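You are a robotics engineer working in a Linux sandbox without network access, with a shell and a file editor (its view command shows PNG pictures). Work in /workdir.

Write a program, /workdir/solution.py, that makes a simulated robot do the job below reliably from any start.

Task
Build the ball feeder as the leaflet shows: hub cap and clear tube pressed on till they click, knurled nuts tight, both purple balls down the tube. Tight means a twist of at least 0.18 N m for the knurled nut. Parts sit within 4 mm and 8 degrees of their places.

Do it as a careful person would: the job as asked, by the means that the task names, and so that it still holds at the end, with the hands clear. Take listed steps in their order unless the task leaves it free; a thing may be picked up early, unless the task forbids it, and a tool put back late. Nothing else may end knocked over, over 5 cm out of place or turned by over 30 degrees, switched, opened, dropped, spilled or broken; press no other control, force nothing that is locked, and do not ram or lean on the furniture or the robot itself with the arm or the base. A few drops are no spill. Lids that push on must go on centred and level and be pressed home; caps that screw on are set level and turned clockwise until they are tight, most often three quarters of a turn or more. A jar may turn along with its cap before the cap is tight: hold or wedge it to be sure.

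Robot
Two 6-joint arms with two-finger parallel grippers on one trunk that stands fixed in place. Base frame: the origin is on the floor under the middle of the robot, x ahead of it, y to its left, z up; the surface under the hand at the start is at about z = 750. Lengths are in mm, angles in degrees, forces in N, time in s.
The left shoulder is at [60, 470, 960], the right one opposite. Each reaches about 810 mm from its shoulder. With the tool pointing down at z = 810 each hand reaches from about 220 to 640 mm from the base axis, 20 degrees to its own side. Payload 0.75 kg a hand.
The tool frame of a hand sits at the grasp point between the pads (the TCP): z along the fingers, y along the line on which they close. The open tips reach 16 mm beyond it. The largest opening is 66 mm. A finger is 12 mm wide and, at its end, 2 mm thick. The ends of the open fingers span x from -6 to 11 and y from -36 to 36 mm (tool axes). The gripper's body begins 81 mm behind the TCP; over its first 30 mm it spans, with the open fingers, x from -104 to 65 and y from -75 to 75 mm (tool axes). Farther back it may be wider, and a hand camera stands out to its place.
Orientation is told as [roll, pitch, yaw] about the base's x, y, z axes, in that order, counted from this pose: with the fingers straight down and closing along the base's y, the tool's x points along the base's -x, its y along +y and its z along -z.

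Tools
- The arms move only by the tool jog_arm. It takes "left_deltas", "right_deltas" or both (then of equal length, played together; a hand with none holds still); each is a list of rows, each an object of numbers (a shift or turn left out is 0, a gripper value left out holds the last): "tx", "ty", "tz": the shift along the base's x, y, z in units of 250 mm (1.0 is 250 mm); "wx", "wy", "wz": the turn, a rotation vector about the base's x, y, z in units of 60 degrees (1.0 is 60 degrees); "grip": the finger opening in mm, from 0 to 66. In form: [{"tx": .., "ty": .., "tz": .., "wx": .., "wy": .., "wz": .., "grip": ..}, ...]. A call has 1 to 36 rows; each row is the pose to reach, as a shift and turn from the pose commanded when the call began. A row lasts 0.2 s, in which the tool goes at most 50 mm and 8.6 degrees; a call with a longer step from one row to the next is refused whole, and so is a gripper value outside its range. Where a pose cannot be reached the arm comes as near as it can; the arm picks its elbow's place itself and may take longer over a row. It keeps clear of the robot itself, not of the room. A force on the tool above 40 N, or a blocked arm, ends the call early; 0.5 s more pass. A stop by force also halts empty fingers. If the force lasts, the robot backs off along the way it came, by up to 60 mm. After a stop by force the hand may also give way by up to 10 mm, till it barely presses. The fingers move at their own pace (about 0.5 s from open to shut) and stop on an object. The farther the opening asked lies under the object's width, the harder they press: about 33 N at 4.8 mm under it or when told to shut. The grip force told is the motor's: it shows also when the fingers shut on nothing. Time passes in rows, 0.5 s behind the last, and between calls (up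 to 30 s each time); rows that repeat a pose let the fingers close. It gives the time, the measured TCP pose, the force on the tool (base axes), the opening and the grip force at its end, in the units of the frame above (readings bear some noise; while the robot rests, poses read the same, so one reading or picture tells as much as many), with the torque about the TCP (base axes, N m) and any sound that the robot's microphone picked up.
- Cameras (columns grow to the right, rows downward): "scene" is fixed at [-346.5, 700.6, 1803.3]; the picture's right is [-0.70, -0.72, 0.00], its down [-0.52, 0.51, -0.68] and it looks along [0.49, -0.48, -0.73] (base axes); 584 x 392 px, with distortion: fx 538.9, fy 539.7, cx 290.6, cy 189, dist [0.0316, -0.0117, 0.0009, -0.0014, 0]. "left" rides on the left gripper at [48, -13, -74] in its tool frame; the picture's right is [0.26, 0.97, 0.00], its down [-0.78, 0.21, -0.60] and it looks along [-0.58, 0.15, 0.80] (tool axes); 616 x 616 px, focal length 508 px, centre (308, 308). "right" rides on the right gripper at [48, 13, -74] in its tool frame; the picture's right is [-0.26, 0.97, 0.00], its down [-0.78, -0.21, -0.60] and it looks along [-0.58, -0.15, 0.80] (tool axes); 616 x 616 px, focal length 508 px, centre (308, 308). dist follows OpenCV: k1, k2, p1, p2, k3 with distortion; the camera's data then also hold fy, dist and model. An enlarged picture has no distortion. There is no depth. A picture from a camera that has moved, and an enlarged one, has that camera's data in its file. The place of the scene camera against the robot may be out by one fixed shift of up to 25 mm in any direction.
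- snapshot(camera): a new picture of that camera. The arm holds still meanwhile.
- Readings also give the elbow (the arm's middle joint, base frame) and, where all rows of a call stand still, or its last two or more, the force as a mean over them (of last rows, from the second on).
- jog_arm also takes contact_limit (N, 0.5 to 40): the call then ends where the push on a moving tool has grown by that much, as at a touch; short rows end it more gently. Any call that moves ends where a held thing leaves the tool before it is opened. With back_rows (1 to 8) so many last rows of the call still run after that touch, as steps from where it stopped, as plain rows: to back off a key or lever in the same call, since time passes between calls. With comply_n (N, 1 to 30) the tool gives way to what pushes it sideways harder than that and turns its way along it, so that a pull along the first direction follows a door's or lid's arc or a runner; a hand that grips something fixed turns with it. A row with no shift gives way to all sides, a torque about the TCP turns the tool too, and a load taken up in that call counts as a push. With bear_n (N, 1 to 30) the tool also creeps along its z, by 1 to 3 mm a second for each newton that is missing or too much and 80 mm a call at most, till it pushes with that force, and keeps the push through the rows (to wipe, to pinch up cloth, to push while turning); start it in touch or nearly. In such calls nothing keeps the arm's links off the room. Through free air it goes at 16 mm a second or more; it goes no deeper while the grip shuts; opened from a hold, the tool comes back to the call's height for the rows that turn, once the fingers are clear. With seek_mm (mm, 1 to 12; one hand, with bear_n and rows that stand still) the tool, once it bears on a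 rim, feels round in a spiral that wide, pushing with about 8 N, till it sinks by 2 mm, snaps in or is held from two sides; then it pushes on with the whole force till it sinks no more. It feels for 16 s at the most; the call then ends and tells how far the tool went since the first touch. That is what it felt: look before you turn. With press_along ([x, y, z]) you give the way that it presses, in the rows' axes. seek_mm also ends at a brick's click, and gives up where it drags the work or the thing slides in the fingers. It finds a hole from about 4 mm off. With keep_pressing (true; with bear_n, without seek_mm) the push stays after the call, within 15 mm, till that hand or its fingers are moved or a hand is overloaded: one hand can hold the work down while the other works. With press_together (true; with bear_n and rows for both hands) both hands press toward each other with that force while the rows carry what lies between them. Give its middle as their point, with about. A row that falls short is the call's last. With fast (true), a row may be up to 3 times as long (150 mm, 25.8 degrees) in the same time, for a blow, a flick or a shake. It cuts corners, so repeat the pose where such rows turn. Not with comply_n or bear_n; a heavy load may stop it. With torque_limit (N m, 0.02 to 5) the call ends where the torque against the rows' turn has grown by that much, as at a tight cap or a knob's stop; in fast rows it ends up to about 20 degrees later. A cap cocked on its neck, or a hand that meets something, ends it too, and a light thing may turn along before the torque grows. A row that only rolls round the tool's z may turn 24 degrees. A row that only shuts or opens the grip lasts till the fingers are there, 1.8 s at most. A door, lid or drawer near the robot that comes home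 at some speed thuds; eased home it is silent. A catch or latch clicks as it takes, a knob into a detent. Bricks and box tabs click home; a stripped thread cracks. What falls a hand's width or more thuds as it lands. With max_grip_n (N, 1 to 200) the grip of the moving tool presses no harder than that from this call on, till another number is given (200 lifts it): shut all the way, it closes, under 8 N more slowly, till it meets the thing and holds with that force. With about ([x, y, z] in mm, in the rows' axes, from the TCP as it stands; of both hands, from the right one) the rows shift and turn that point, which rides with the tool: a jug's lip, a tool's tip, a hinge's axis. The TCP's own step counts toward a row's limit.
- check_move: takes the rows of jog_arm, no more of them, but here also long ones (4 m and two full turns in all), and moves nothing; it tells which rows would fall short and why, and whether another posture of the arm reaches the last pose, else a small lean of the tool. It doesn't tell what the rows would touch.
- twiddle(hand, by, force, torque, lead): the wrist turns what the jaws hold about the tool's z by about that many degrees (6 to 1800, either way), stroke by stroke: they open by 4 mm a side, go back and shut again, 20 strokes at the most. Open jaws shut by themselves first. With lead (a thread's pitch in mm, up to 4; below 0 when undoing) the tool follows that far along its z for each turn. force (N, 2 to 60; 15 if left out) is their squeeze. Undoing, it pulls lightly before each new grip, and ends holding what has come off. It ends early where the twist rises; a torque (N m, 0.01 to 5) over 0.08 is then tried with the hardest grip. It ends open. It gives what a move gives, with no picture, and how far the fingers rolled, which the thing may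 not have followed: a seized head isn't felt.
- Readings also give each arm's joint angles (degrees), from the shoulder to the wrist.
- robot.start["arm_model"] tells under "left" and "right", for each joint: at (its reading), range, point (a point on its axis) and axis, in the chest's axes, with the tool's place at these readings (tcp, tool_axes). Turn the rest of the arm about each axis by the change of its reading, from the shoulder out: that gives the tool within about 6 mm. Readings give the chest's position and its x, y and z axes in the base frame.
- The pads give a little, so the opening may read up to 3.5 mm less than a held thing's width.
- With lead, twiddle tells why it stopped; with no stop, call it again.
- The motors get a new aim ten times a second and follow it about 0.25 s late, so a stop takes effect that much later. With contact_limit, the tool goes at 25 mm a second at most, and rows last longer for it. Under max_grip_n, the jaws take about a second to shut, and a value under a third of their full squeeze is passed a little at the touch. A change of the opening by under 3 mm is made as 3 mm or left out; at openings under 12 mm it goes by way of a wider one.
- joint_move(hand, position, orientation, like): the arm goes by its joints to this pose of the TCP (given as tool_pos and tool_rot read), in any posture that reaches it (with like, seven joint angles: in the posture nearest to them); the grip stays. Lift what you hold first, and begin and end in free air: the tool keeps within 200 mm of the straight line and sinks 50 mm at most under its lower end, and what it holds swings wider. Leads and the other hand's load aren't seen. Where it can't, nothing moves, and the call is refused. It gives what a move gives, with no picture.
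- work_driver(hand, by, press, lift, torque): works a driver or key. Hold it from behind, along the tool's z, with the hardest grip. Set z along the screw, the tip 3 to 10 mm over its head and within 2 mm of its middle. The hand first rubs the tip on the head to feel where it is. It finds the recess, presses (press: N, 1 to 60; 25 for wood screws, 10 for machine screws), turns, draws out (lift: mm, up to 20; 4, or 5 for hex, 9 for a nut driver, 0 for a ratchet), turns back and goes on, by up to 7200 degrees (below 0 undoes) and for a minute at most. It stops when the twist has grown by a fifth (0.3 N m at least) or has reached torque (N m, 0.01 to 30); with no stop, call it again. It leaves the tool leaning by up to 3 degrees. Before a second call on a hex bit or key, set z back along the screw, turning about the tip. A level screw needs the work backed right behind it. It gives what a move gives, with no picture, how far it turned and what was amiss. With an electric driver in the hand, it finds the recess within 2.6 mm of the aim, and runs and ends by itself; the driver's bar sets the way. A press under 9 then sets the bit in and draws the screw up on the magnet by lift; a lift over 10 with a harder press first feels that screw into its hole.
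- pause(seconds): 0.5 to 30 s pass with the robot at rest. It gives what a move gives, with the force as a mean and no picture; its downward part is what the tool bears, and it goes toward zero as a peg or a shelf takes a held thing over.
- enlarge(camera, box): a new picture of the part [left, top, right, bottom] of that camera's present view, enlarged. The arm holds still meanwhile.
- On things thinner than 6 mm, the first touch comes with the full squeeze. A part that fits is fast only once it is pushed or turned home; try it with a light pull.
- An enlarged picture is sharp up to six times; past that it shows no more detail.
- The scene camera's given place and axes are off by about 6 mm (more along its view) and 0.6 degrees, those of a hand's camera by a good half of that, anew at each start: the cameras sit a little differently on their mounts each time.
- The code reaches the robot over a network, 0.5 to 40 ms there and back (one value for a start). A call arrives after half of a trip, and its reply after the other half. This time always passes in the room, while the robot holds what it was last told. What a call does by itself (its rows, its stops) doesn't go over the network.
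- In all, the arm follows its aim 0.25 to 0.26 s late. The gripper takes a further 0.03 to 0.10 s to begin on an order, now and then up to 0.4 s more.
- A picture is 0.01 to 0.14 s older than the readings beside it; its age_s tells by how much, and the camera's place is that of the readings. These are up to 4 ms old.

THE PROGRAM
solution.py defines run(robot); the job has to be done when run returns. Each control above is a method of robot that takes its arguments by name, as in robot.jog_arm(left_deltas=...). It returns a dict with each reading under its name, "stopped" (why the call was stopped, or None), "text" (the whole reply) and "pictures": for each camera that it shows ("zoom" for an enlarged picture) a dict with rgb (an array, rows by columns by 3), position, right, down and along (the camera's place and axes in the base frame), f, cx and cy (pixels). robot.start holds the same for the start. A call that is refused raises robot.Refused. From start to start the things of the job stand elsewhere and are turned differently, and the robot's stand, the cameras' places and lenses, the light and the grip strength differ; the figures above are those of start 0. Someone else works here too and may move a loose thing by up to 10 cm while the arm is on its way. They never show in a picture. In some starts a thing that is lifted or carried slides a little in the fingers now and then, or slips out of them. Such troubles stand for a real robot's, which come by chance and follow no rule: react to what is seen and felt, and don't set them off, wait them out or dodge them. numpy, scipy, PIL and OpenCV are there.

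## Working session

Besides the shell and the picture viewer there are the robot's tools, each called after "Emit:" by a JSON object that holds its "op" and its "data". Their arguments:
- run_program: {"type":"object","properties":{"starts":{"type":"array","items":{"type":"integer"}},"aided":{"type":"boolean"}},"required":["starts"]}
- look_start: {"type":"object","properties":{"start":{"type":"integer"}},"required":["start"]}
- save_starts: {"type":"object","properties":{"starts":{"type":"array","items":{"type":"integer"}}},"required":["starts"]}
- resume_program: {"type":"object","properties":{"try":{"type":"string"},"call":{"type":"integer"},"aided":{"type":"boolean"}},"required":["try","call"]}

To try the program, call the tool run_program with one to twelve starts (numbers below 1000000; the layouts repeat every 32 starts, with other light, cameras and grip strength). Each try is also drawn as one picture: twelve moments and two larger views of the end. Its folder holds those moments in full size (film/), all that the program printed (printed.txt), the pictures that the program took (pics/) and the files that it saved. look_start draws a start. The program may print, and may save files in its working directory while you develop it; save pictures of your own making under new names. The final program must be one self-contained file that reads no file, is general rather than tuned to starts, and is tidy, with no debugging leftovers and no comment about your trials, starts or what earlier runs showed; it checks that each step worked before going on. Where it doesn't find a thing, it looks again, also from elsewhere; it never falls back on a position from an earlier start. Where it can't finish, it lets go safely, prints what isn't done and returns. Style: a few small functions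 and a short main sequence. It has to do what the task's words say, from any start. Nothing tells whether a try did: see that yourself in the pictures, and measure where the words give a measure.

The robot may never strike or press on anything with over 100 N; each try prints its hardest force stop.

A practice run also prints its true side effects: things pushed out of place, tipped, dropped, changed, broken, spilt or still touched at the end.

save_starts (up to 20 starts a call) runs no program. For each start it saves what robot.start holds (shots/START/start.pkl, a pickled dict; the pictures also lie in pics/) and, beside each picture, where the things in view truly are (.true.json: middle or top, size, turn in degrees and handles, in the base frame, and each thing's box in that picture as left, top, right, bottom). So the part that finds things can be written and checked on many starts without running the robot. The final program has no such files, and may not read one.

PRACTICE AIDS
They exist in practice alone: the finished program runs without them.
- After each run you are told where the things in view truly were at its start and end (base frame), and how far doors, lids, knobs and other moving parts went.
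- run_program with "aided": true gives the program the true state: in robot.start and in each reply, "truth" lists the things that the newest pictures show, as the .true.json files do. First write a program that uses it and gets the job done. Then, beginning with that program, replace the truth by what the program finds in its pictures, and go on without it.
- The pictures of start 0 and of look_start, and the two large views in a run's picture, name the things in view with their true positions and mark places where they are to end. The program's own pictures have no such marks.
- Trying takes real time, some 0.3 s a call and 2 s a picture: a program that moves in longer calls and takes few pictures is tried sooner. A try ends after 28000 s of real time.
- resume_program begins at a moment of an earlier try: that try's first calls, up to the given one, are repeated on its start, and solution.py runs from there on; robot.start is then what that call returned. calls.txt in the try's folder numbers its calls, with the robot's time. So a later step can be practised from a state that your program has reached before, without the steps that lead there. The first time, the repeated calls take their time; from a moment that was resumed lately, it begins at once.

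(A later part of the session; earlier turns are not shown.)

Emit:
{"op": "run_program", "data": {"starts": [22,23,24,25,26,27]}}

```text
start 22: the program ran to its end; ended at 1524 s after 883 calls; force stops 0; side effects: none; picture: runs/037_start22/film.png
truly, at the start (base frame, mm): servo middle [344.0, -90.0, 795.0], turned -7.0 degrees; ball chute middle [342.0, 69.0, 771.0], turned -102.0 degrees; shelf plate middle [525.0, -210.0, 767.0], turned -90.0 degrees; pocket wheel middle [477.0, 218.0, 772.0], turned -37.0 degrees; tube bridge middle [452.0, -210.0, 774.0], turned -90.0 degrees; purple ball middle [371.0, 98.0, 766.0], turned 70.0 degrees; purple ball middle [316.0, 279.0, 766.0], turned 8.0 degrees; knurled nut middle [419.0, -321.0, 764.0], turned -158.0 degrees; knurled nut middle [388.0, -156.0, 764.0], turned -112.0 degrees; hub cap middle [412.0, -247.0, 764.0], turned 101.0 degrees; clear tube middle [359.0, -43.0, 770.0], turned 116.0 degrees; green work board middle [440.0, 10.0, 757.0], turned -90.0 degrees; feeder base middle [490.0, 10.0, 807.0], turned -90.0 degrees; craft stick middle [595.0, -400.0, 751.0], turned -78.0 degrees; green ball middle [639.0, -487.0, 769.0], turned 90.0 degrees; yellow ball middle [632.0, -506.0, 769.0], turned -90.0 degrees
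truly, at the end (base frame, mm): servo middle [501.0, 12.0, 813.0], turned -94.0 degrees; ball chute middle [475.0, -34.0, 789.0], turned -95.0 degrees; shelf plate middle [532.0, -1.0, 810.0], turned -94.0 degrees; pocket wheel middle [499.0, 2.0, 829.0], turned -5.0 degrees; tube bridge middle [532.0, -1.0, 830.0], turned -94.0 degrees; purple ball middle [531.0, -1.0, 841.0], turned 61.0 degrees; knurled nut middle [527.0, -63.0, 848.0], turned 67.0 degrees; knurled nut middle [537.0, 61.0, 848.0], turned 98.0 degrees; hub cap middle [500.0, 2.0, 851.0], turned 171.0 degrees; clear tube middle [532.0, -1.0, 867.0], turned -167.0 degrees; craft stick middle [595.0, -400.0, 751.0], turned -78.0 degrees; green ball middle [639.0, -487.0, 769.0], turned 90.0 degrees; yellow ball middle [632.0, -506.0, 769.0], turned -90.0 degrees; ball dish middle [645.0, -500.0, 768.0], turned -90.0 degrees; blue ball middle [658.0, -495.0, 769.0], turned 90.0 degrees; red ball middle [650.0, -513.0, 769.0], turned 90.0 degrees
truly, parts that move: ctrl key slides from 0 (shut) to 2 (open) mm: -0 at the start, -0 to -0 on the way, -0 at the end; fn key slides from 0 (shut) to 2 (open) mm: -0 at the start, -0 to -0 on the way, -0 at the end; alt key slides from 0 (shut) to 2 (open) mm: -0 at the start, -0 to -0 on the way, -0 at the end; left shift key slides from 0 (shut) to 2 (open) mm: -0 at the start, -0 to -0 on the way, -0 at the end; Z key slides from 0 (shut) to 2 (open) mm: -0 at the start, -0 to -0 on the way, -0 at the end; carrying handle turns from 0 (shut) to 90 (open) degrees: 0 at the start, 0 to 0 on the way, 0 at the end; space key slides from 0 (shut) to 2 (open) mm: -0 at the start, -0 to -0 on the way, -0 at the end; X key slides from 0 (shut) to 2 (open) mm: -0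 at the start, -0 to -0 on the way, -0 at the end
wheel: the wheel is not where it was
The ball feeder is built.

start 23: the program ran to its end; ended at 593 s after 343 calls; force stops 0; side effects: none; picture: runs/037_start23/film.png
truly, at the start (base frame, mm): servo middle [422.0, 13.0, 795.0], turned 88.0 degrees; ball chute middle [325.0, -4.0, 771.0], turned 118.0 degrees; shelf plate middle [475.0, -360.0, 767.0], turned -90.0 degrees; pocket wheel middle [476.0, 205.0, 771.0], turned 57.0 degrees; tube bridge middle [411.0, -356.0, 774.0], turned 85.0 degrees; purple ball middle [271.0, -153.0, 766.0], turned -100.0 degrees; purple ball middle [286.0, 65.0, 766.0], turned 5.0 degrees; knurled nut middle [385.0, -250.0, 764.0], turned -168.0 degrees; knurled nut middle [392.0, -466.0, 764.0], turned 83.0 degrees; hub cap middle [302.0, -220.0, 764.0], turned -161.0 degrees; clear tube middle [309.0, -466.0, 770.0], turned 24.0 degrees; green work board middle [390.0, -140.0, 757.0], turned -90.0 degrees; feeder base middle [440.0, -140.0, 807.0], turned -90.0 degrees; craft stick middle [545.0, -550.0, 751.0], turned -78.0 degrees; ball feeder leaflet middle [622.0, -170.0, 883.0], turned -90.0 degrees; blue ball middle [608.0, -645.0, 769.0], turned 90.0 degrees
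truly, at the end (base frame, mm): servo middle [530.0, 39.0, 782.0], turned -30.0 degrees; ball chute middle [325.0, -4.0, 771.0], turned 118.0 degrees; shelf plate middle [475.0, -360.0, 767.0], turned -90.0 degrees; pocket wheel middle [476.0, 205.0, 771.0], turned 57.0 degrees; tube bridge middle [411.0, -356.0, 774.0], turned 85.0 degrees; purple ball middle [271.0, -153.0, 766.0], turned -100.0 degrees; purple ball middle [286.0, 65.0, 766.0], turned 5.0 degrees; knurled nut middle [385.0, -250.0, 764.0], turned -168.0 degrees; knurled nut middle [392.0, -466.0, 764.0], turned 83.0 degrees; hub cap middle [302.0, -220.0, 764.0], turned -161.0 degrees; clear tube middle [311.0, -464.0, 770.0], turned 37.0 degrees; pencil middle [530.0, 490.0, 754.0], turned -70.0 degrees; craft stick middle [545.0, -550.0, 751.0], turned -78.0 degrees; cardboard sheet middle [370.0, 582.0, 751.0], turned -82.0 degrees; ball feeder leaflet middle [622.0, -170.0, 883.0], turned -90.0 degrees; voltage knob middle [772.0, 362.0, 864.0], turned to 110.3 degrees (shut 0.0, open 270.0)
truly, parts that move: carrying handle turns from 0 (shut) to 90 (open) degrees: 0 at the start, 0 to 0 on the way, 0 at the end; ctrl key slides from 0 (shut) to 2 (open) mm: -0 at the start, -0 to -0 on the way, -0 at the end; fn key slides from 0 (shut) to 2 (open) mm: -0 at the start, -0 to -0 on the way, -0 at the end; alt key slides from 0 (shut) to 2 (open) mm: -0 at the start, -0 to -0 on the way, -0 at the end; left shift key slides from 0 (shut) to 2 (open) mm: -0 at the start, -0 to -0 on the way, -0 at the end; Z key slides from 0 (shut) to 2 (open) mm: -0 at the start, -0 to -0 on the way, -0 at the end; space key slides from 0 (shut) to 2 (open) mm: -0 at the start, -0 to -0 on the way, -0 at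 the end; voltage knob turns from 0 (shut) to 270 (open) degrees: 110.3 at the start, 110.3 to 110.3 on the way, 110.3 at the end
servo: the right arm: stopped in row 16 (right hand): the held thing left the tool; the commanded pose is now the measured one
servo: the servo was not found
servo: the servo was not found
Not done: servo, chute, shelf, wheel, cap, bridge, nut, nut, tube, ball, ball

start 24: the program ran to its end; ended at 1689 s after 925 calls; force stops 0; side effects: none; picture: runs/037_start24/film.png
truly, at the start (base frame, mm): servo middle [371.0, 332.0, 795.0], turned 11.0 degrees; ball chute middle [438.0, 138.0, 771.0], turned 56.0 degrees; shelf plate middle [525.0, -210.0, 767.0], turned -90.0 degrees; pocket wheel middle [537.0, 265.0, 772.0], turned -173.0 degrees; tube bridge middle [416.0, -189.0, 774.0], turned 14.0 degrees; purple ball middle [326.0, 209.0, 766.0], turned -12.0 degrees; purple ball middle [378.0, 112.0, 766.0], turned 8.0 degrees; knurled nut middle [321.0, -60.0, 764.0], turned -122.0 degrees; knurled nut middle [324.0, -258.0, 764.0], turned -18.0 degrees; hub cap middle [444.0, 195.0, 764.0], turned -101.0 degrees; clear tube middle [444.0, -104.0, 770.0], turned 18.0 degrees; green work board middle [440.0, 10.0, 757.0], turned -90.0 degrees; feeder base middle [490.0, 10.0, 807.0], turned -90.0 degrees; ball feeder leaflet middle [672.0, -20.0, 883.0], turned -90.0 degrees
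truly, at the end (base frame, mm): servo middle [503.0, 1.0, 813.0], turned -97.0 degrees; ball chute middle [476.0, -43.0, 789.0], turned -97.0 degrees; shelf plate middle [534.0, -12.0, 810.0], turned -96.0 degrees; pocket wheel middle [502.0, -8.0, 829.0], turned 83.0 degrees; tube bridge middle [534.0, -12.0, 830.0], turned 83.0 degrees; purple ball middle [533.0, -12.0, 841.0], turned 27.0 degrees; knurled nut middle [541.0, 49.0, 848.0], turned -156.0 degrees; knurled nut middle [527.0, -74.0, 848.0], turned -128.0 degrees; hub cap middle [502.0, -9.0, 851.0], turned -12.0 degrees; clear tube middle [534.0, -12.0, 867.0], turned 148.0 degrees; craft stick middle [595.0, -400.0, 751.0], turned -78.0 degrees; green ball middle [640.0, -487.0, 769.0], turned 90.0 degrees; yellow ball middle [632.0, -505.0, 769.0], turned -90.0 degrees; ball dish middle [645.0, -500.0, 768.0], turned -90.0 degrees; blue ball middle [658.0, -495.0, 769.0], turned 90.0 degrees; red ball middle [650.0, -513.0, 769.0], turned 90.0 degrees
truly, parts that move: carrying handle turns from 0 (shut) to 90 (open) degrees: 0 at the start, 0 to 0 on the way, 0 at the end; ctrl key slides from 0 (shut) to 2 (open) mm: -0 at the start, -0 to -0 on the way, -0 at the end; fn key slides from 0 (shut) to 2 (open) mm: -0 at the start, -0 to -0 on the way, -0 at the end; alt key slides from 0 (shut) to 2 (open) mm: -0 at the start, -0 to -0 on the way, -0 at the end; left shift key slides from 0 (shut) to 2 (open) mm: -0 at the start, -0 to -0 on the way, -0 at the end; Z key slides from 0 (shut) to 2 (open) mm: -0 at the start, -0 to -0 on the way, -0 at the end; space key slides from 0 (shut) to 2 (open) mm: -0 at the start, -0 to -0 on the way, -0 at the end; N key slides from 0 (shut) to 2 (open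) mm: -0 at the start, -0 to -0 on the way, -0 at the end
servo: the left arm: stopped in row 8 (left hand): the held thing left the tool; the commanded pose is now the measured one
servo: the servo is not where it was
The ball feeder is built.

start 25: the program ran to its end; ended at 855 s after 539 calls; force stops 0; side effects: none; picture: runs/037_start25/film.png
truly, at the start (base frame, mm): servo middle [240.0, 165.0, 795.0], turned -51.0 degrees; ball chute middle [264.0, 76.0, 771.0], turned -134.0 degrees; shelf plate middle [425.0, -310.0, 767.0], turned -90.0 degrees; pocket wheel middle [437.0, 239.0, 772.0], turned -93.0 degrees; tube bridge middle [307.0, -443.0, 771.0], turned 20.0 degrees; purple ball middle [240.0, 1.0, 766.0], turned -114.0 degrees; purple ball middle [303.0, 216.0, 766.0], turned 15.0 degrees; knurled nut middle [299.0, -186.0, 764.0], turned 14.0 degrees; knurled nut middle [321.0, -246.0, 764.0], turned 96.0 degrees; hub cap middle [257.0, -217.0, 764.0], turned -169.0 degrees; clear tube middle [223.0, -140.0, 770.0], turned -37.0 degrees; green work board middle [340.0, -90.0, 757.0], turned -90.0 degrees; feeder base middle [390.0, -90.0, 807.0], turned -90.0 degrees; ball feeder leaflet middle [572.0, -120.0, 883.0], turned -90.0 degrees; craft stick middle [495.0, -500.0, 751.0], turned -78.0 degrees; green ball middle [539.0, -587.0, 769.0], turned 90.0 degrees
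truly, at the end (base frame, mm): servo middle [390.0, -80.0, 813.0], turned -90.0 degrees; ball chute middle [367.0, -127.0, 789.0], turned -90.0 degrees; shelf plate middle [422.0, -90.0, 810.0], turned -90.0 degrees; pocket wheel middle [390.0, -90.0, 829.0], turned -91.0 degrees; tube bridge middle [279.0, -497.0, 767.0], turned 57.0 degrees; purple ball middle [240.0, 1.0, 766.0], turned -114.0 degrees; purple ball middle [303.0, 216.0, 766.0], turned 15.0 degrees; knurled nut middle [299.0, -186.0, 764.0], turned 14.0 degrees; knurled nut middle [321.0, -246.0, 764.0], turned 96.0 degrees; hub cap middle [390.0, -90.0, 851.0], turned 77.0 degrees; clear tube middle [225.0, -143.0, 770.0], turned -56.0 degrees; ctrl key middle [565.0, 390.0, 854.0], slid to -0.0 (shut 0.0, open 2.0); fn key middle [577.0, 373.0, 854.0], slid to -0.0 (shut 0.0, open 2.0); left shift key middle [588.0, 396.0, 854.0], slid to -0.0 (shut 0.0, open 2.0); alt key middle [589.0, 356.0, 854.0], slid to -0.0 (shut 0.0, open 2.0); caps key middle [605.0, 412.0, 854.0], slid to -0.0 (shut 0.0, open 2.0)
truly, parts that move: ctrl key slides from 0 (shut) to 2 (open) mm: -0 at the start, -0 to -0 on the way, -0 at the end; fn key slides from 0 (shut) to 2 (open) mm: -0 at the start, -0 to -0 on the way, -0 at the end; alt key slides from 0 (shut) to 2 (open) mm: -0 at the start, -0 to -0 on the way, -0 at the end; left shift key slides from 0 (shut) to 2 (open) mm: -0 at the start, -0 to -0 on the way, -0 at the end; caps key slides from 0 (shut) to 2 (open) mm: -0 at the start, -0 to -0 on the way, -0 at the end; Z key slides from 0 (shut) to 2 (open) mm: -0 at the start, -0 to -0 on the way, -0 at the end; space key slides from 0 (shut) to 2 (open) mm: -0 at the start, -0 to -0 on the way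, -0 at the end; carrying handle turns from 0 (shut) to 90 (open) degrees: 0 at the start, 0 to 0 on the way, 0 at the end
bridge: the bridge is not where it was
bridge: the bridge was not found
bridge: the bridge was not found
Not done: bridge, nut, nut, tube, ball, ball

start 26: the program ran to its end; ended at 1369 s after 743 calls; force stops 0; side effects: none; picture: runs/037_start26/film.png
truly, at the start (base frame, mm): servo middle [378.0, 199.0, 795.0], turned 42.0 degrees; ball chute middle [285.0, 30.0, 771.0], turned 118.0 degrees; shelf plate middle [475.0, -360.0, 767.0], turned -90.0 degrees; pocket wheel middle [485.0, 148.0, 772.0], turned -55.0 degrees; tube bridge middle [416.0, -413.0, 774.0], turned -96.0 degrees; purple ball middle [318.0, 187.0, 766.0], turned -78.0 degrees; purple ball middle [267.0, -189.0, 766.0], turned -82.0 degrees; knurled nut middle [293.0, -276.0, 764.0], turned -141.0 degrees; knurled nut middle [300.0, -83.0, 764.0], turned 58.0 degrees; hub cap middle [270.0, -374.0, 764.0], turned 49.0 degrees; clear tube middle [304.0, -448.0, 770.0], turned 3.0 degrees; green work board middle [390.0, -140.0, 757.0], turned -90.0 degrees; feeder base middle [440.0, -140.0, 807.0], turned -90.0 degrees; ball feeder leaflet middle [622.0, -170.0, 883.0], turned -90.0 degrees; craft stick middle [545.0, -550.0, 751.0], turned -78.0 degrees
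truly, at the end (base frame, mm): servo middle [448.0, -132.0, 813.0], turned -94.0 degrees; ball chute middle [422.0, -177.0, 789.0], turned -94.0 degrees; shelf plate middle [479.0, -144.0, 810.0], turned -94.0 degrees; pocket wheel middle [447.0, -142.0, 829.0], turned 176.0 degrees; tube bridge middle [479.0, -144.0, 830.0], turned -94.0 degrees; purple ball middle [478.0, -145.0, 822.0], turned 155.0 degrees; purple ball middle [479.0, -143.0, 841.0], turned -138.0 degrees; knurled nut middle [475.0, -206.0, 848.0], turned -30.0 degrees; knurled nut middle [483.0, -82.0, 848.0], turned 123.0 degrees; hub cap middle [447.0, -142.0, 851.0], turned -35.0 degrees; clear tube middle [479.0, -144.0, 867.0], turned 120.0 degrees; ctrl key middle [615.0, 340.0, 854.0], slid to -0.0 (shut 0.0, open 2.0); fn key middle [627.0, 323.0, 854.0], slid to -0.0 (shut 0.0, open 2.0); left shift key middle [638.0, 346.0, 854.0], slid to -0.0 (shut 0.0, open 2.0); caps key middle [654.0, 363.0, 854.0], slid to -0.0 (shut 0.0, open 2.0); alt key middle [639.0, 306.0, 854.0], slid to -0.0 (shut 0.0, open 2.0)
truly, parts that move: ctrl key slides from 0 (shut) to 2 (open) mm: -0 at the start, -0 to -0 on the way, -0 at the end; fn key slides from 0 (shut) to 2 (open) mm: -0 at the start, -0 to -0 on the way, -0 at the end; alt key slides from 0 (shut) to 2 (open) mm: -0 at the start, -0 to -0 on the way, -0 at the end; left shift key slides from 0 (shut) to 2 (open) mm: -0 at the start, -0 to -0 on the way, -0 at the end; Z key slides from 0 (shut) to 2 (open) mm: -0 at the start, -0 to -0 on the way, -0 at the end; caps key slides from 0 (shut) to 2 (open) mm: -0 at the start, -0 to -0 on the way, -0 at the end; space key slides from 0 (shut) to 2 (open) mm: -0 at the start, -0 to -0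 on the way, -0 at the end; carrying handle turns from 0 (shut) to 90 (open) degrees: 0 at the start, 0 to 0 on the way, 0 at the end
nut: the nut is out of sight
The ball feeder is built.

start 27: the program ran to its end; ended at 1419 s after 846 calls; force stops 0; side effects: none; picture: runs/037_start27/film.png
truly, at the start (base frame, mm): servo middle [533.0, 212.0, 795.0], turned -45.0 degrees; ball chute middle [398.0, 73.0, 771.0], turned -9.0 degrees; shelf plate middle [525.0, -210.0, 767.0], turned -90.0 degrees; pocket wheel middle [520.0, 319.0, 772.0], turned -178.0 degrees; tube bridge middle [415.0, -340.0, 771.0], turned 171.0 degrees; purple ball middle [330.0, 174.0, 766.0], turned -130.0 degrees; purple ball middle [374.0, 302.0, 774.0], turned 82.0 degrees; knurled nut middle [325.0, -37.0, 764.0], turned 34.0 degrees; knurled nut middle [325.0, -89.0, 764.0], turned -43.0 degrees; hub cap middle [404.0, -159.0, 764.0], turned -148.0 degrees; clear tube middle [470.0, 143.0, 770.0], turned 12.0 degrees; green work board middle [440.0, 10.0, 757.0], turned -90.0 degrees; feeder base middle [490.0, 10.0, 807.0], turned -90.0 degrees; ball feeder leaflet middle [672.0, -20.0, 883.0], turned -90.0 degrees
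truly, at the end (base frame, mm): servo middle [497.0, 17.0, 813.0], turned -91.0 degrees; ball chute middle [475.0, -30.0, 789.0], turned -91.0 degrees; shelf plate middle [530.0, 7.0, 810.0], turned -91.0 degrees; pocket wheel middle [497.0, 7.0, 829.0], turned 89.0 degrees; tube bridge middle [529.0, 7.0, 830.0], turned 89.0 degrees; purple ball middle [529.0, 7.0, 841.0], turned -30.0 degrees; knurled nut middle [530.0, 68.0, 848.0], turned 72.0 degrees; knurled nut middle [528.0, -56.0, 848.0], turned 90.0 degrees; hub cap middle [497.0, 7.0, 851.0], turned 159.0 degrees; clear tube middle [529.0, 7.0, 867.0], turned -159.0 degrees; craft stick middle [595.0, -400.0, 751.0], turned -78.0 degrees; yellow ball middle [632.0, -506.0, 769.0], turned -90.0 degrees; green ball middle [639.0, -487.0, 769.0], turned 90.0 degrees; ball dish middle [645.0, -500.0, 768.0], turned -90.0 degrees; red ball middle [650.0, -513.0, 769.0], turned 90.0 degrees; blue ball middle [658.0, -495.0, 769.0], turned 90.0 degrees
truly, parts that move: carrying handle turns from 0 (shut) to 90 (open) degrees: 0 at the start, 0 to 0 on the way, 0 at the end; fn key slides from 0 (shut) to 2 (open) mm: -0 at the start, -0 to -0 on the way, -0 at the end; alt key slides from 0 (shut) to 2 (open) mm: -0 at the start, -0 to -0 on the way, -0 at the end; left shift key slides from 0 (shut) to 2 (open) mm: -0 at the start, -0 to -0 on the way, -0 at the end; Z key slides from 0 (shut) to 2 (open) mm: -0 at the start, -0 to -0 on the way, -0 at the end; X key slides from 0 (shut) to 2 (open) mm: -0 at the start, -0 to -0 on the way, -0 at the end; space key slides from 0 (shut) to 2 (open) mm: -0 at the start, -0 to -0 on the way, -0 at the end; B key slides from 0 (shut) to 2 (open) mm: -0 at the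 start, -0 to -0 on the way, -0 at the end
servo: the left arm: stopped in row 8 (left hand): the held thing left the tool; the commanded pose is now the measured one
The ball feeder is built.
```

```bash
cd /workdir; ls runs | tail -7; ls runs/037_start23 runs/037_start23/film; ls runs/037_start23/pics | wc -l; cat runs/037_start23/printed.txt; sed -n 36,110p runs/037_start23/calls.txt | awk '{printf "%s:%s ", $1, substr($4,1,4)}'; echo; cmp solution.py tmp/final_037.py && echo same
```

```text
036_start52
037_start22
037_start23
037_start24
037_start25
037_start26
037_start27
runs/037_start23:
calls.txt
film
film.png
pics
printed.txt
solution.py

runs/037_start23/film:
00_0s.png
01_22s.png
02_39s.png
03_91s.png
04_119s.png
05_158s.png
06_215s.png
07_258s.png
08_322s.png
09_407s.png
10_484s.png
11_593s.png
310
servo: the right arm: stopped in row 16 (right hand): the held thing left the tool; the commanded pose is now the measured one
servo: the servo was not found
servo: the servo was not found
Not done: servo, chute, shelf, wheel, cap, bridge, nut, nut, tube, ball, ball
36:snap 37:jog_ 38:jog_ 39:snap 40:jog_ 41:snap 42:jog_ 43:jog_ 44:snap 45:jog_ 46:snap 47:jog_ 48:jog_ 49:jog_ 50:jog_ 51:jog_ 52:jog_ 53:jog_ 54:jog_ 55:paus 56:jog_ 57:paus 58:jog_ 59:jog_ 60:snap 61:jog_ 62:snap 63:jog_ 64:snap 65:jog_ 66:snap 67:jog_ 68:snap 69:jog_ 70:jog_ 71:snap 72:jog_ 73:snap 74:jog_ 75:snap 76:jog_ 77:snap 78:jog_ 79:snap 80:jog_ 81:snap 82:jog_ 83:snap 84:jog_ 85:snap 86:jog_ 87:snap 88:jog_ 89:snap 90:jog_ 91:snap 92:jog_ 93:snap 94:jog_ 95:jog_ 96:snap 97:jog_ 98:snap 99:jog_ 100:snap 101:jog_ 102:snap 103:jog_ 104:snap 105:jog_ 106:snap 107:jog_ 108:snap 109:jog_ 110:snap 
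same
```

View /workdir/runs/037_start23/film.png

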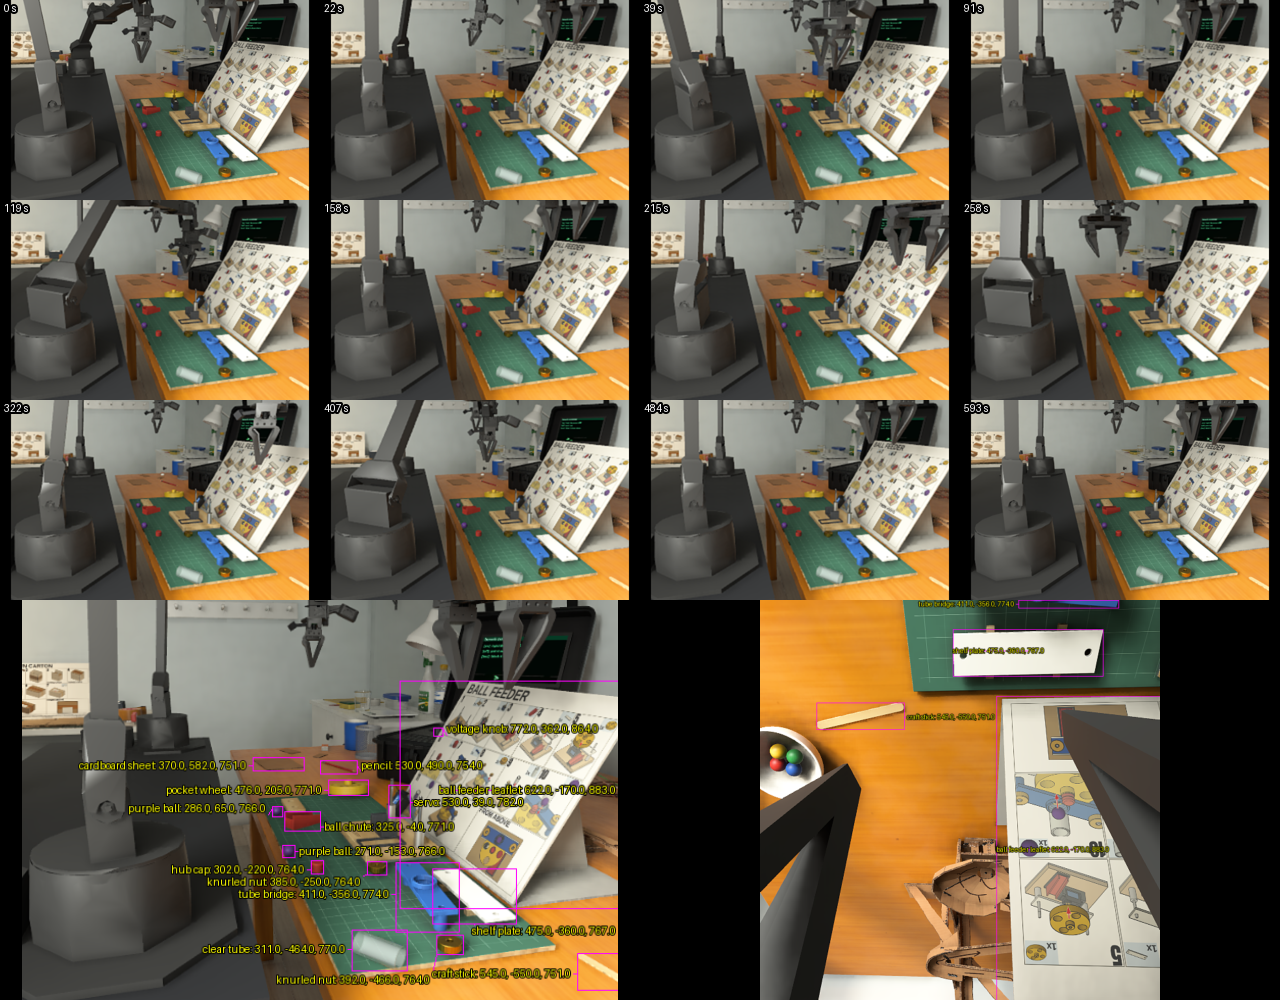

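View /workdir/runs/037_start25/film.png

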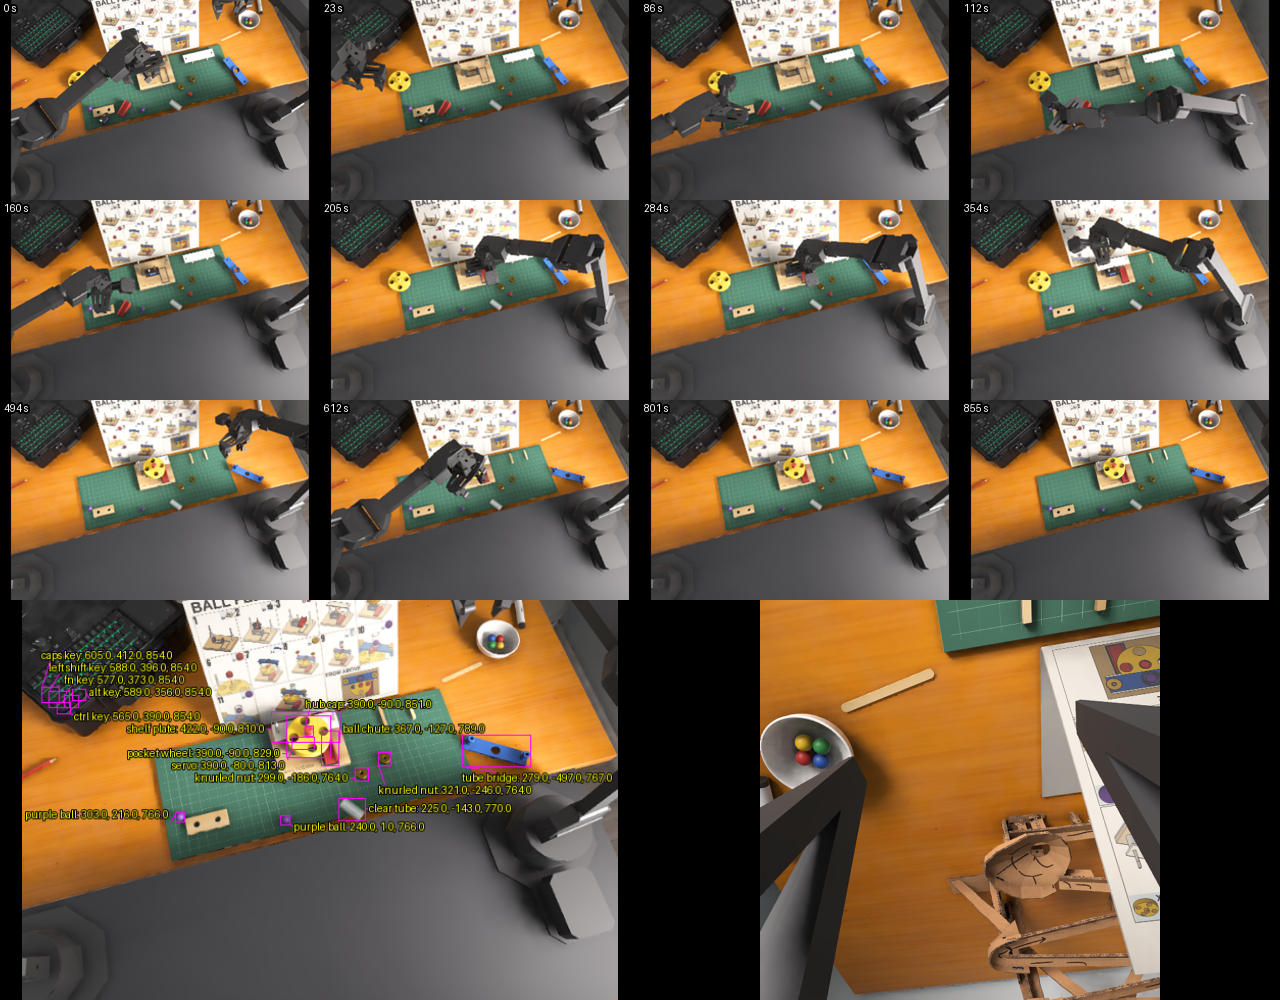

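```bash
cd /workdir && wc -l src/*.py && cat src/cc_find.py
```

```text
   182 src/a_geometry.py
   140 src/b_models.py
   245 src/c_view.py
   235 src/cc_find.py
   248 src/d_arm.py
   263 src/e_bench.py
   136 src/f_plan.py
   251 src/g_handle.py
   178 src/h_mount.py
   134 src/i_nut.py
   109 src/j_main.py
  2121 total


# ---------------------------------------------------------------- finding the parts

WORK_AREA = np.array([(-188, -440), (105, 500)])
ROLLING_AREA = np.array([(-188, -620), (200, 700)])  # where a ball may have got to
FOUND, SUSPECT, CLEAR = .45, .22, .65  # scores of a fit


def floor_under(points, margin=0):
    """The height of the mat or the table under each point."""
    on_mat = ((points[..., :2] > MAT[0] - margin) & (points[..., :2] < MAT[1] + margin)).all(-1)
    return np.where(on_mat, 0, TABLE_LEVEL)


def elevation(points):
    """How near the points come to the mat or the table."""
    return (points[:, 2] - floor_under(points, 2)).min()


def resting(shape, turn, spot):
    """The pose of the shape, turned so, with its middle over the spot and lying on the bench."""
    T = pose(np.r_[spot[:2], 0]) @ turn @ pose(-shape.middle)
    return above(T, floor_under(np.asarray(spot)) - carry(T, shape.corners)[:, 2].min())


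def patch(reach, step, heights=(0,)):
    """Shifts that cover a square."""
    steps = np.arange(-reach, reach + .01, step)
    return np.array([(x, y, z) for x in steps for y in steps for z in heights])


def best_views(views, shape, T, others, count):
    """The views that show most of the shape, and show it largest."""
    points = carry(T, shape.corners[::len(shape.corners) // 24 + 1])
    worth = [view.shows(points, others).mean() ** 3 / norm(points[0] - view.eye) for view in views]
    return [views[i] for i in np.argsort(worth)[::-1][:count] if worth[i] >= .05 * max(worth)]


def climb(views, kind, T, others, steps=(3, 2.5, 2, 1.5)):
    """Shifts and turns the pose so that its silhouette parts the kind's colour from the rest."""
    turning = not kind.round or 10 < lean(T) < 170
    for step in steps:
        middle, options = carry(T, kind.shape.middle), []
        shifts = patch(2 * step, step * 2 / 3, np.arange(-2, 3) * step * .8)
        for angle in np.array([0, -1, 1] if turning else [0]) * 60 * step / kind.shape.radius:
            U = pose(middle) @ spin(angle) @ pose(-middle) @ T
            worth = agreement(views, kind, U, others, shifts, step) - .003 * np.abs(shifts[:, 2])
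            options.append((worth.max(), pose(shifts[worth.argmax()]) @ U))
        T = max(options, key=lambda option: option[0])[1]
    return T


def agreement(views, kind, T, others, shifts=np.zeros((1, 3)), band=2.):
    """Up to 1 for each shift: how well the silhouette has the colour inside and none outside."""
    sums = [view.contrast(kind.shape, T, kind.colour, shifts, others, band) for view in views]
    return sum(total for total, _ in sums) / (sum(count for _, count in sums) + kind.shape.radius)


def polish(views, kind, T, others, doubt, widths=(3, 2, 1.5, 1, .7), pivot=None):
    """Fits the edges; the score is high when colours and edges all agree with the pose."""
    T, met = fit(views, kind.shape, T, doubt, widths, others, pivot)
    return np.sqrt(met * max(agreement(views, kind, T, others)[0], 0)), T


def refine(views, kind, T, others, doubt):
    """Polishes a pose that is nearly right, or else some millimetres off."""
    results = [polish(views, kind, T, others, doubt)]
    if results[0][0] < CLEAR:
        results.append(polish(views, kind, climb(views, kind, T, others), others, doubt))
    return max(results, key=lambda result: result[0])


def colour_votes(view, colour):
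    mask = cv2.morphologyEx(view.mask(colour), cv2.MORPH_OPEN, np.ones((3, 3)))
    return (mask[1::3, 1::3] / np.float32(127.5) - 1) * view.unhidden()


class Search:
    """Looks for one kind of part in some views, among other things that are known."""
    HEIGHTS = (0,)

    def __init__(self, views, kind, others):
        self.views, self.kind, self.others = views, kind, others
        self.votes = {view: self.vote(view) for view in views}
        inward = kind.shape.middle - kind.skin
        self.points = (kind.skin + unit(inward + 1e-6))[::len(kind.skin) // 120 + 1]

    def vote(self, view):
        """For every third pixel 1 if it has the colour, -1 if not, 0 if it shows something known."""
        votes = colour_votes(view, self.kind.colour)
        uv = np.argwhere(votes > 0)[:, ::-1] * 3. + 1
        level = 0 if self.kind.colour in ("haze", "black", "brass") else 12
        ground = view.ground(uv, level)
        votes[votes > 0] *= view.shows(ground, self.others, 2) & (ground[:, 0] > WORK_AREA[0, 0] - level)
        return votes

    def support(self, views, points):
        """From -1 to 1: how much the views agree that these groups of points have the colour."""
        votes = np.array([sample(self.votes[view], (view.project(points) - 1) / 3, cv2.BORDER_CONSTANT)
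                          for view in views])
        return votes.sum((0, -1)) / (np.abs(votes).sum((0, -1)) + .3 * points.shape[-2])

    def spots(self):
        """The middles of the patches on the bench that have the colour and a fitting size."""
        size = np.sort(self.kind.shape.high - self.kind.shape.low)
        area = ROLLING_AREA if self.kind.name == "ball" else WORK_AREA
        x, y = np.meshgrid(*[np.arange(low, high, 4.) for low, high in area.T])
        points = np.stack([x, y, 0 * x], -1)
        points[..., 2] = floor_under(points) + .6 * size[0]
        agreed = blur(self.support(self.views, points.reshape(-1, 1, 3)).reshape(x.shape), 1) > .15
        count, labels = cv2.connectedComponents(agreed.astype(np.uint8))
        patches = sorted((points[labels == k] for k in range(1, count)), key=len, reverse=True)
        return [p.mean(0) for p in patches if .15 < 16 * len(p) / size[1] / size[2] < 3][:8]

    def lay(self, turn, spot):
        return resting(self.kind.shape, turn, spot)

    def guesses(self, views, posture, spot):
        """The likeliest few poses in this posture near the spot."""
        kind, upright = self.kind, abs(posture[2, 2]) > .99
        shifts = patch(9 + kind.shape.radius // 8 * 3, 3, self.HEIGHTS)
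        poses = [self.lay(spin(yaw) @ posture, spot)
                 for yaw in range(0, 360 // len(kind.symmetry) if upright else 360, 10)]
        worth = np.array([self.support(views, carry(T, self.points) + shifts[:, None]) for T in poses])
        best = worth.max(1)
        peaks = [i for i in np.argsort(-best) if best[i] >= max(best[i - 1], best[(i + 1) % len(best)])]
        return [climb(views, kind, pose(shifts[worth[i].argmax()]) @ poses[i], self.others)
                for i in (range(len(poses)) if len(poses) < 10 else peaks[:3]) if best[i] > best.max() - .25]

    def examine(self, spot):
        """The best score and pose of such a part near the spot."""
        kind, results = self.kind, [(0, None)]
        views = best_views(self.views, kind.shape, self.lay(np.eye(4), spot), self.others, 4)
        for posture, chance in zip(kind.postures, kind.chances):
            for T in self.guesses(views, posture, spot):
                flat, tilted = (polish(views, kind, T, self.others, (5, 5, 4, a, a, 8)) for a in (.3, 6))
                score, T = tilted if tilted[0] > flat[0] + .05 else flat
                results.append((score * chance * self.likelihood(views, T), T))
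        score, best = max(results, key=lambda result: result[0])
        for angle in range(0, 90, 10) if kind.name == "wheel" and score > SUSPECT else ():
            score, T = polish(views, kind, best @ spin(angle), self.others, (2, 2, 2, 4, 4, 8))
            results.append((score * self.likelihood(views, T), T))
        return max(results, key=lambda result: result[0])

    def likelihood(self, views, T):
        """Near 1 if the pose rests on something, runs into nothing, and has its marks in place."""
        points = carry(T, self.kind.skin)
        body = (points + carry(T, self.kind.shape.middle)) / 2
        if body[:, 0].mean() < WORK_AREA[0, 0] or any(
                other.distance(carry(inv(U), body), 1) < -2 for other, U in self.others):
            return 0
        floors = floor_under(points)
        gaps = [shape.distance(carry(inv(U), points), 20) for shape, U in self.others]
        amiss = max(floors.min() - points[:, 2].min(), min((points[:, 2] - floors).min(), *gaps), 1.5) - 1.5
        seen = [sample(view.mask(colour), view.project(carry(T, [point])))[0] / 255
                for view in views for colour, point in self.kind.marks if view.shows(carry(T, [point]))[0]]
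        return (.7 + .45 * np.mean(seen) if seen else 1) / (1 + (amiss / 6) ** 2)

    def finds(self):
        """Scores and poses of all that looks like such a part, the best first."""
        results = [self.examine(spot) for spot in self.spots()]
        return sorted((result for result in results if result[0] > 0), key=lambda result: -result[0])


class TumbleSearch(Search):
    """Looks near a point for a part that lies in any posture and at any height, as after a fall."""
    HEIGHTS = (-10, -5, 0, 5)
    FLIPS = [pose(turn=180 * axis) for axis in np.eye(4)[:, :3]]

    def __init__(self, views, kind, others, point):
        super().__init__(views, kind, others)
        self.point, self.facets = point, kind.shape.facets(400)

    def vote(self, view):
        """Leaves out only those known things that have much the same colour."""
        votes, in_sight = colour_votes(view, self.kind.colour), view.unhidden()
        for thing in self.others:
            pixels = in_sight & ~view.unhidden(thing)
            if (votes[pixels] > 0).sum() > .4 * pixels.sum():
                votes[pixels] = np.minimum(votes[pixels], 0)
        return votes

    def spots(self):
        """The middles of the clouds in space that have the colour and lie open to the sky."""
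        x, y, z = np.mgrid[-110:111:4, -110:111:4, -4:130:4]
        points = np.stack([x + self.point[0], y + self.point[1], z], -1)
        agreed = np.array([self.support(self.views, layer.reshape(-1, 1, 3)) > .6 for layer in points])
        agreed = agreed.reshape(x.shape) & (z > floor_under(points)) & (points[..., 0] < 90)
        for shape, T in self.others:
            local = carry(inv(T), points[agreed])
            agreed[agreed] = ~shape.hides(carry(inv(T), self.point + (0, 0, 9999)), local, 2)
        labels, count = ndimage.label(agreed)
        clouds = [points[labels == k] for k in range(1, count + 1)]
        volume = np.prod(self.kind.shape.high - self.kind.shape.low)
        clouds = [cloud for cloud in clouds if .03 < 64 * len(cloud) / volume < 12]
        return [cloud.mean(0) for cloud in sorted(clouds, key=len, reverse=True)[:4]]

    def lay(self, turn, spot):
        return pose(spot) @ turn @ pose(-self.kind.shape.middle)

    def cover(self, turns, places):
        """For each pose, how much of the colour its silhouettes cover, less what they cover besides."""
        points, normals = self.facets[:, None] @ turns.inv().as_matrix()
        total = 0
        for view in self.views:
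            uv = view.project(points + places[:, None])
            facing = np.abs(dot(normals, unit(places - view.eye)[:, None]))
            total += dot(sample(self.votes[view], (uv - 1) / 3, cv2.BORDER_CONSTANT), facing)
        return total

    def tumbled(self, spot):
        """The best of many random poses, each worked step by step into the colour, and its flips."""
        shape, random = self.kind.shape, np.random.default_rng(0)
        turns, places = Rotation.random(150, random), np.tile(spot, (150, 1))
        best = np.full(150, -np.inf)
        for step in np.geomspace(.4, .015, 200):
            turned = Rotation.from_rotvec(random.normal(0, step, places.shape)) * turns
            shifted = places + random.normal(0, step * shape.radius / 2, places.shape)
            worth = self.cover(turned, shifted)
            better = worth >= best
            turns[better], places[better], best[better] = turned[better], shifted[better], worth[better]
            keep = np.argsort(-best)[:int(15 + 350 * step)]
            turns, places, best = turns[keep], places[keep], best[keep]
        centre = self.facets[0].mean(0)
        return [pose(places[k], turns[k].as_rotvec(degrees=True)) @ pose(centre) @ flip
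                @ pose(-centre - shape.middle) for k in (0, 5, 12) for flip in self.FLIPS]

    def examine(self, spot):
        results = [super().examine(spot)]
        for T in self.tumbled(spot) if results[0][0] < CLEAR else ():
            for _ in range(2):
                score, T = polish(self.views, self.kind, T, self.others, (4, 4, 4, 12, 12, 12))
            results.append((score * (.95 - lean(T) / 2000) * self.likelihood(self.views, T), T))
        return max(results, key=lambda result: result[0])
```

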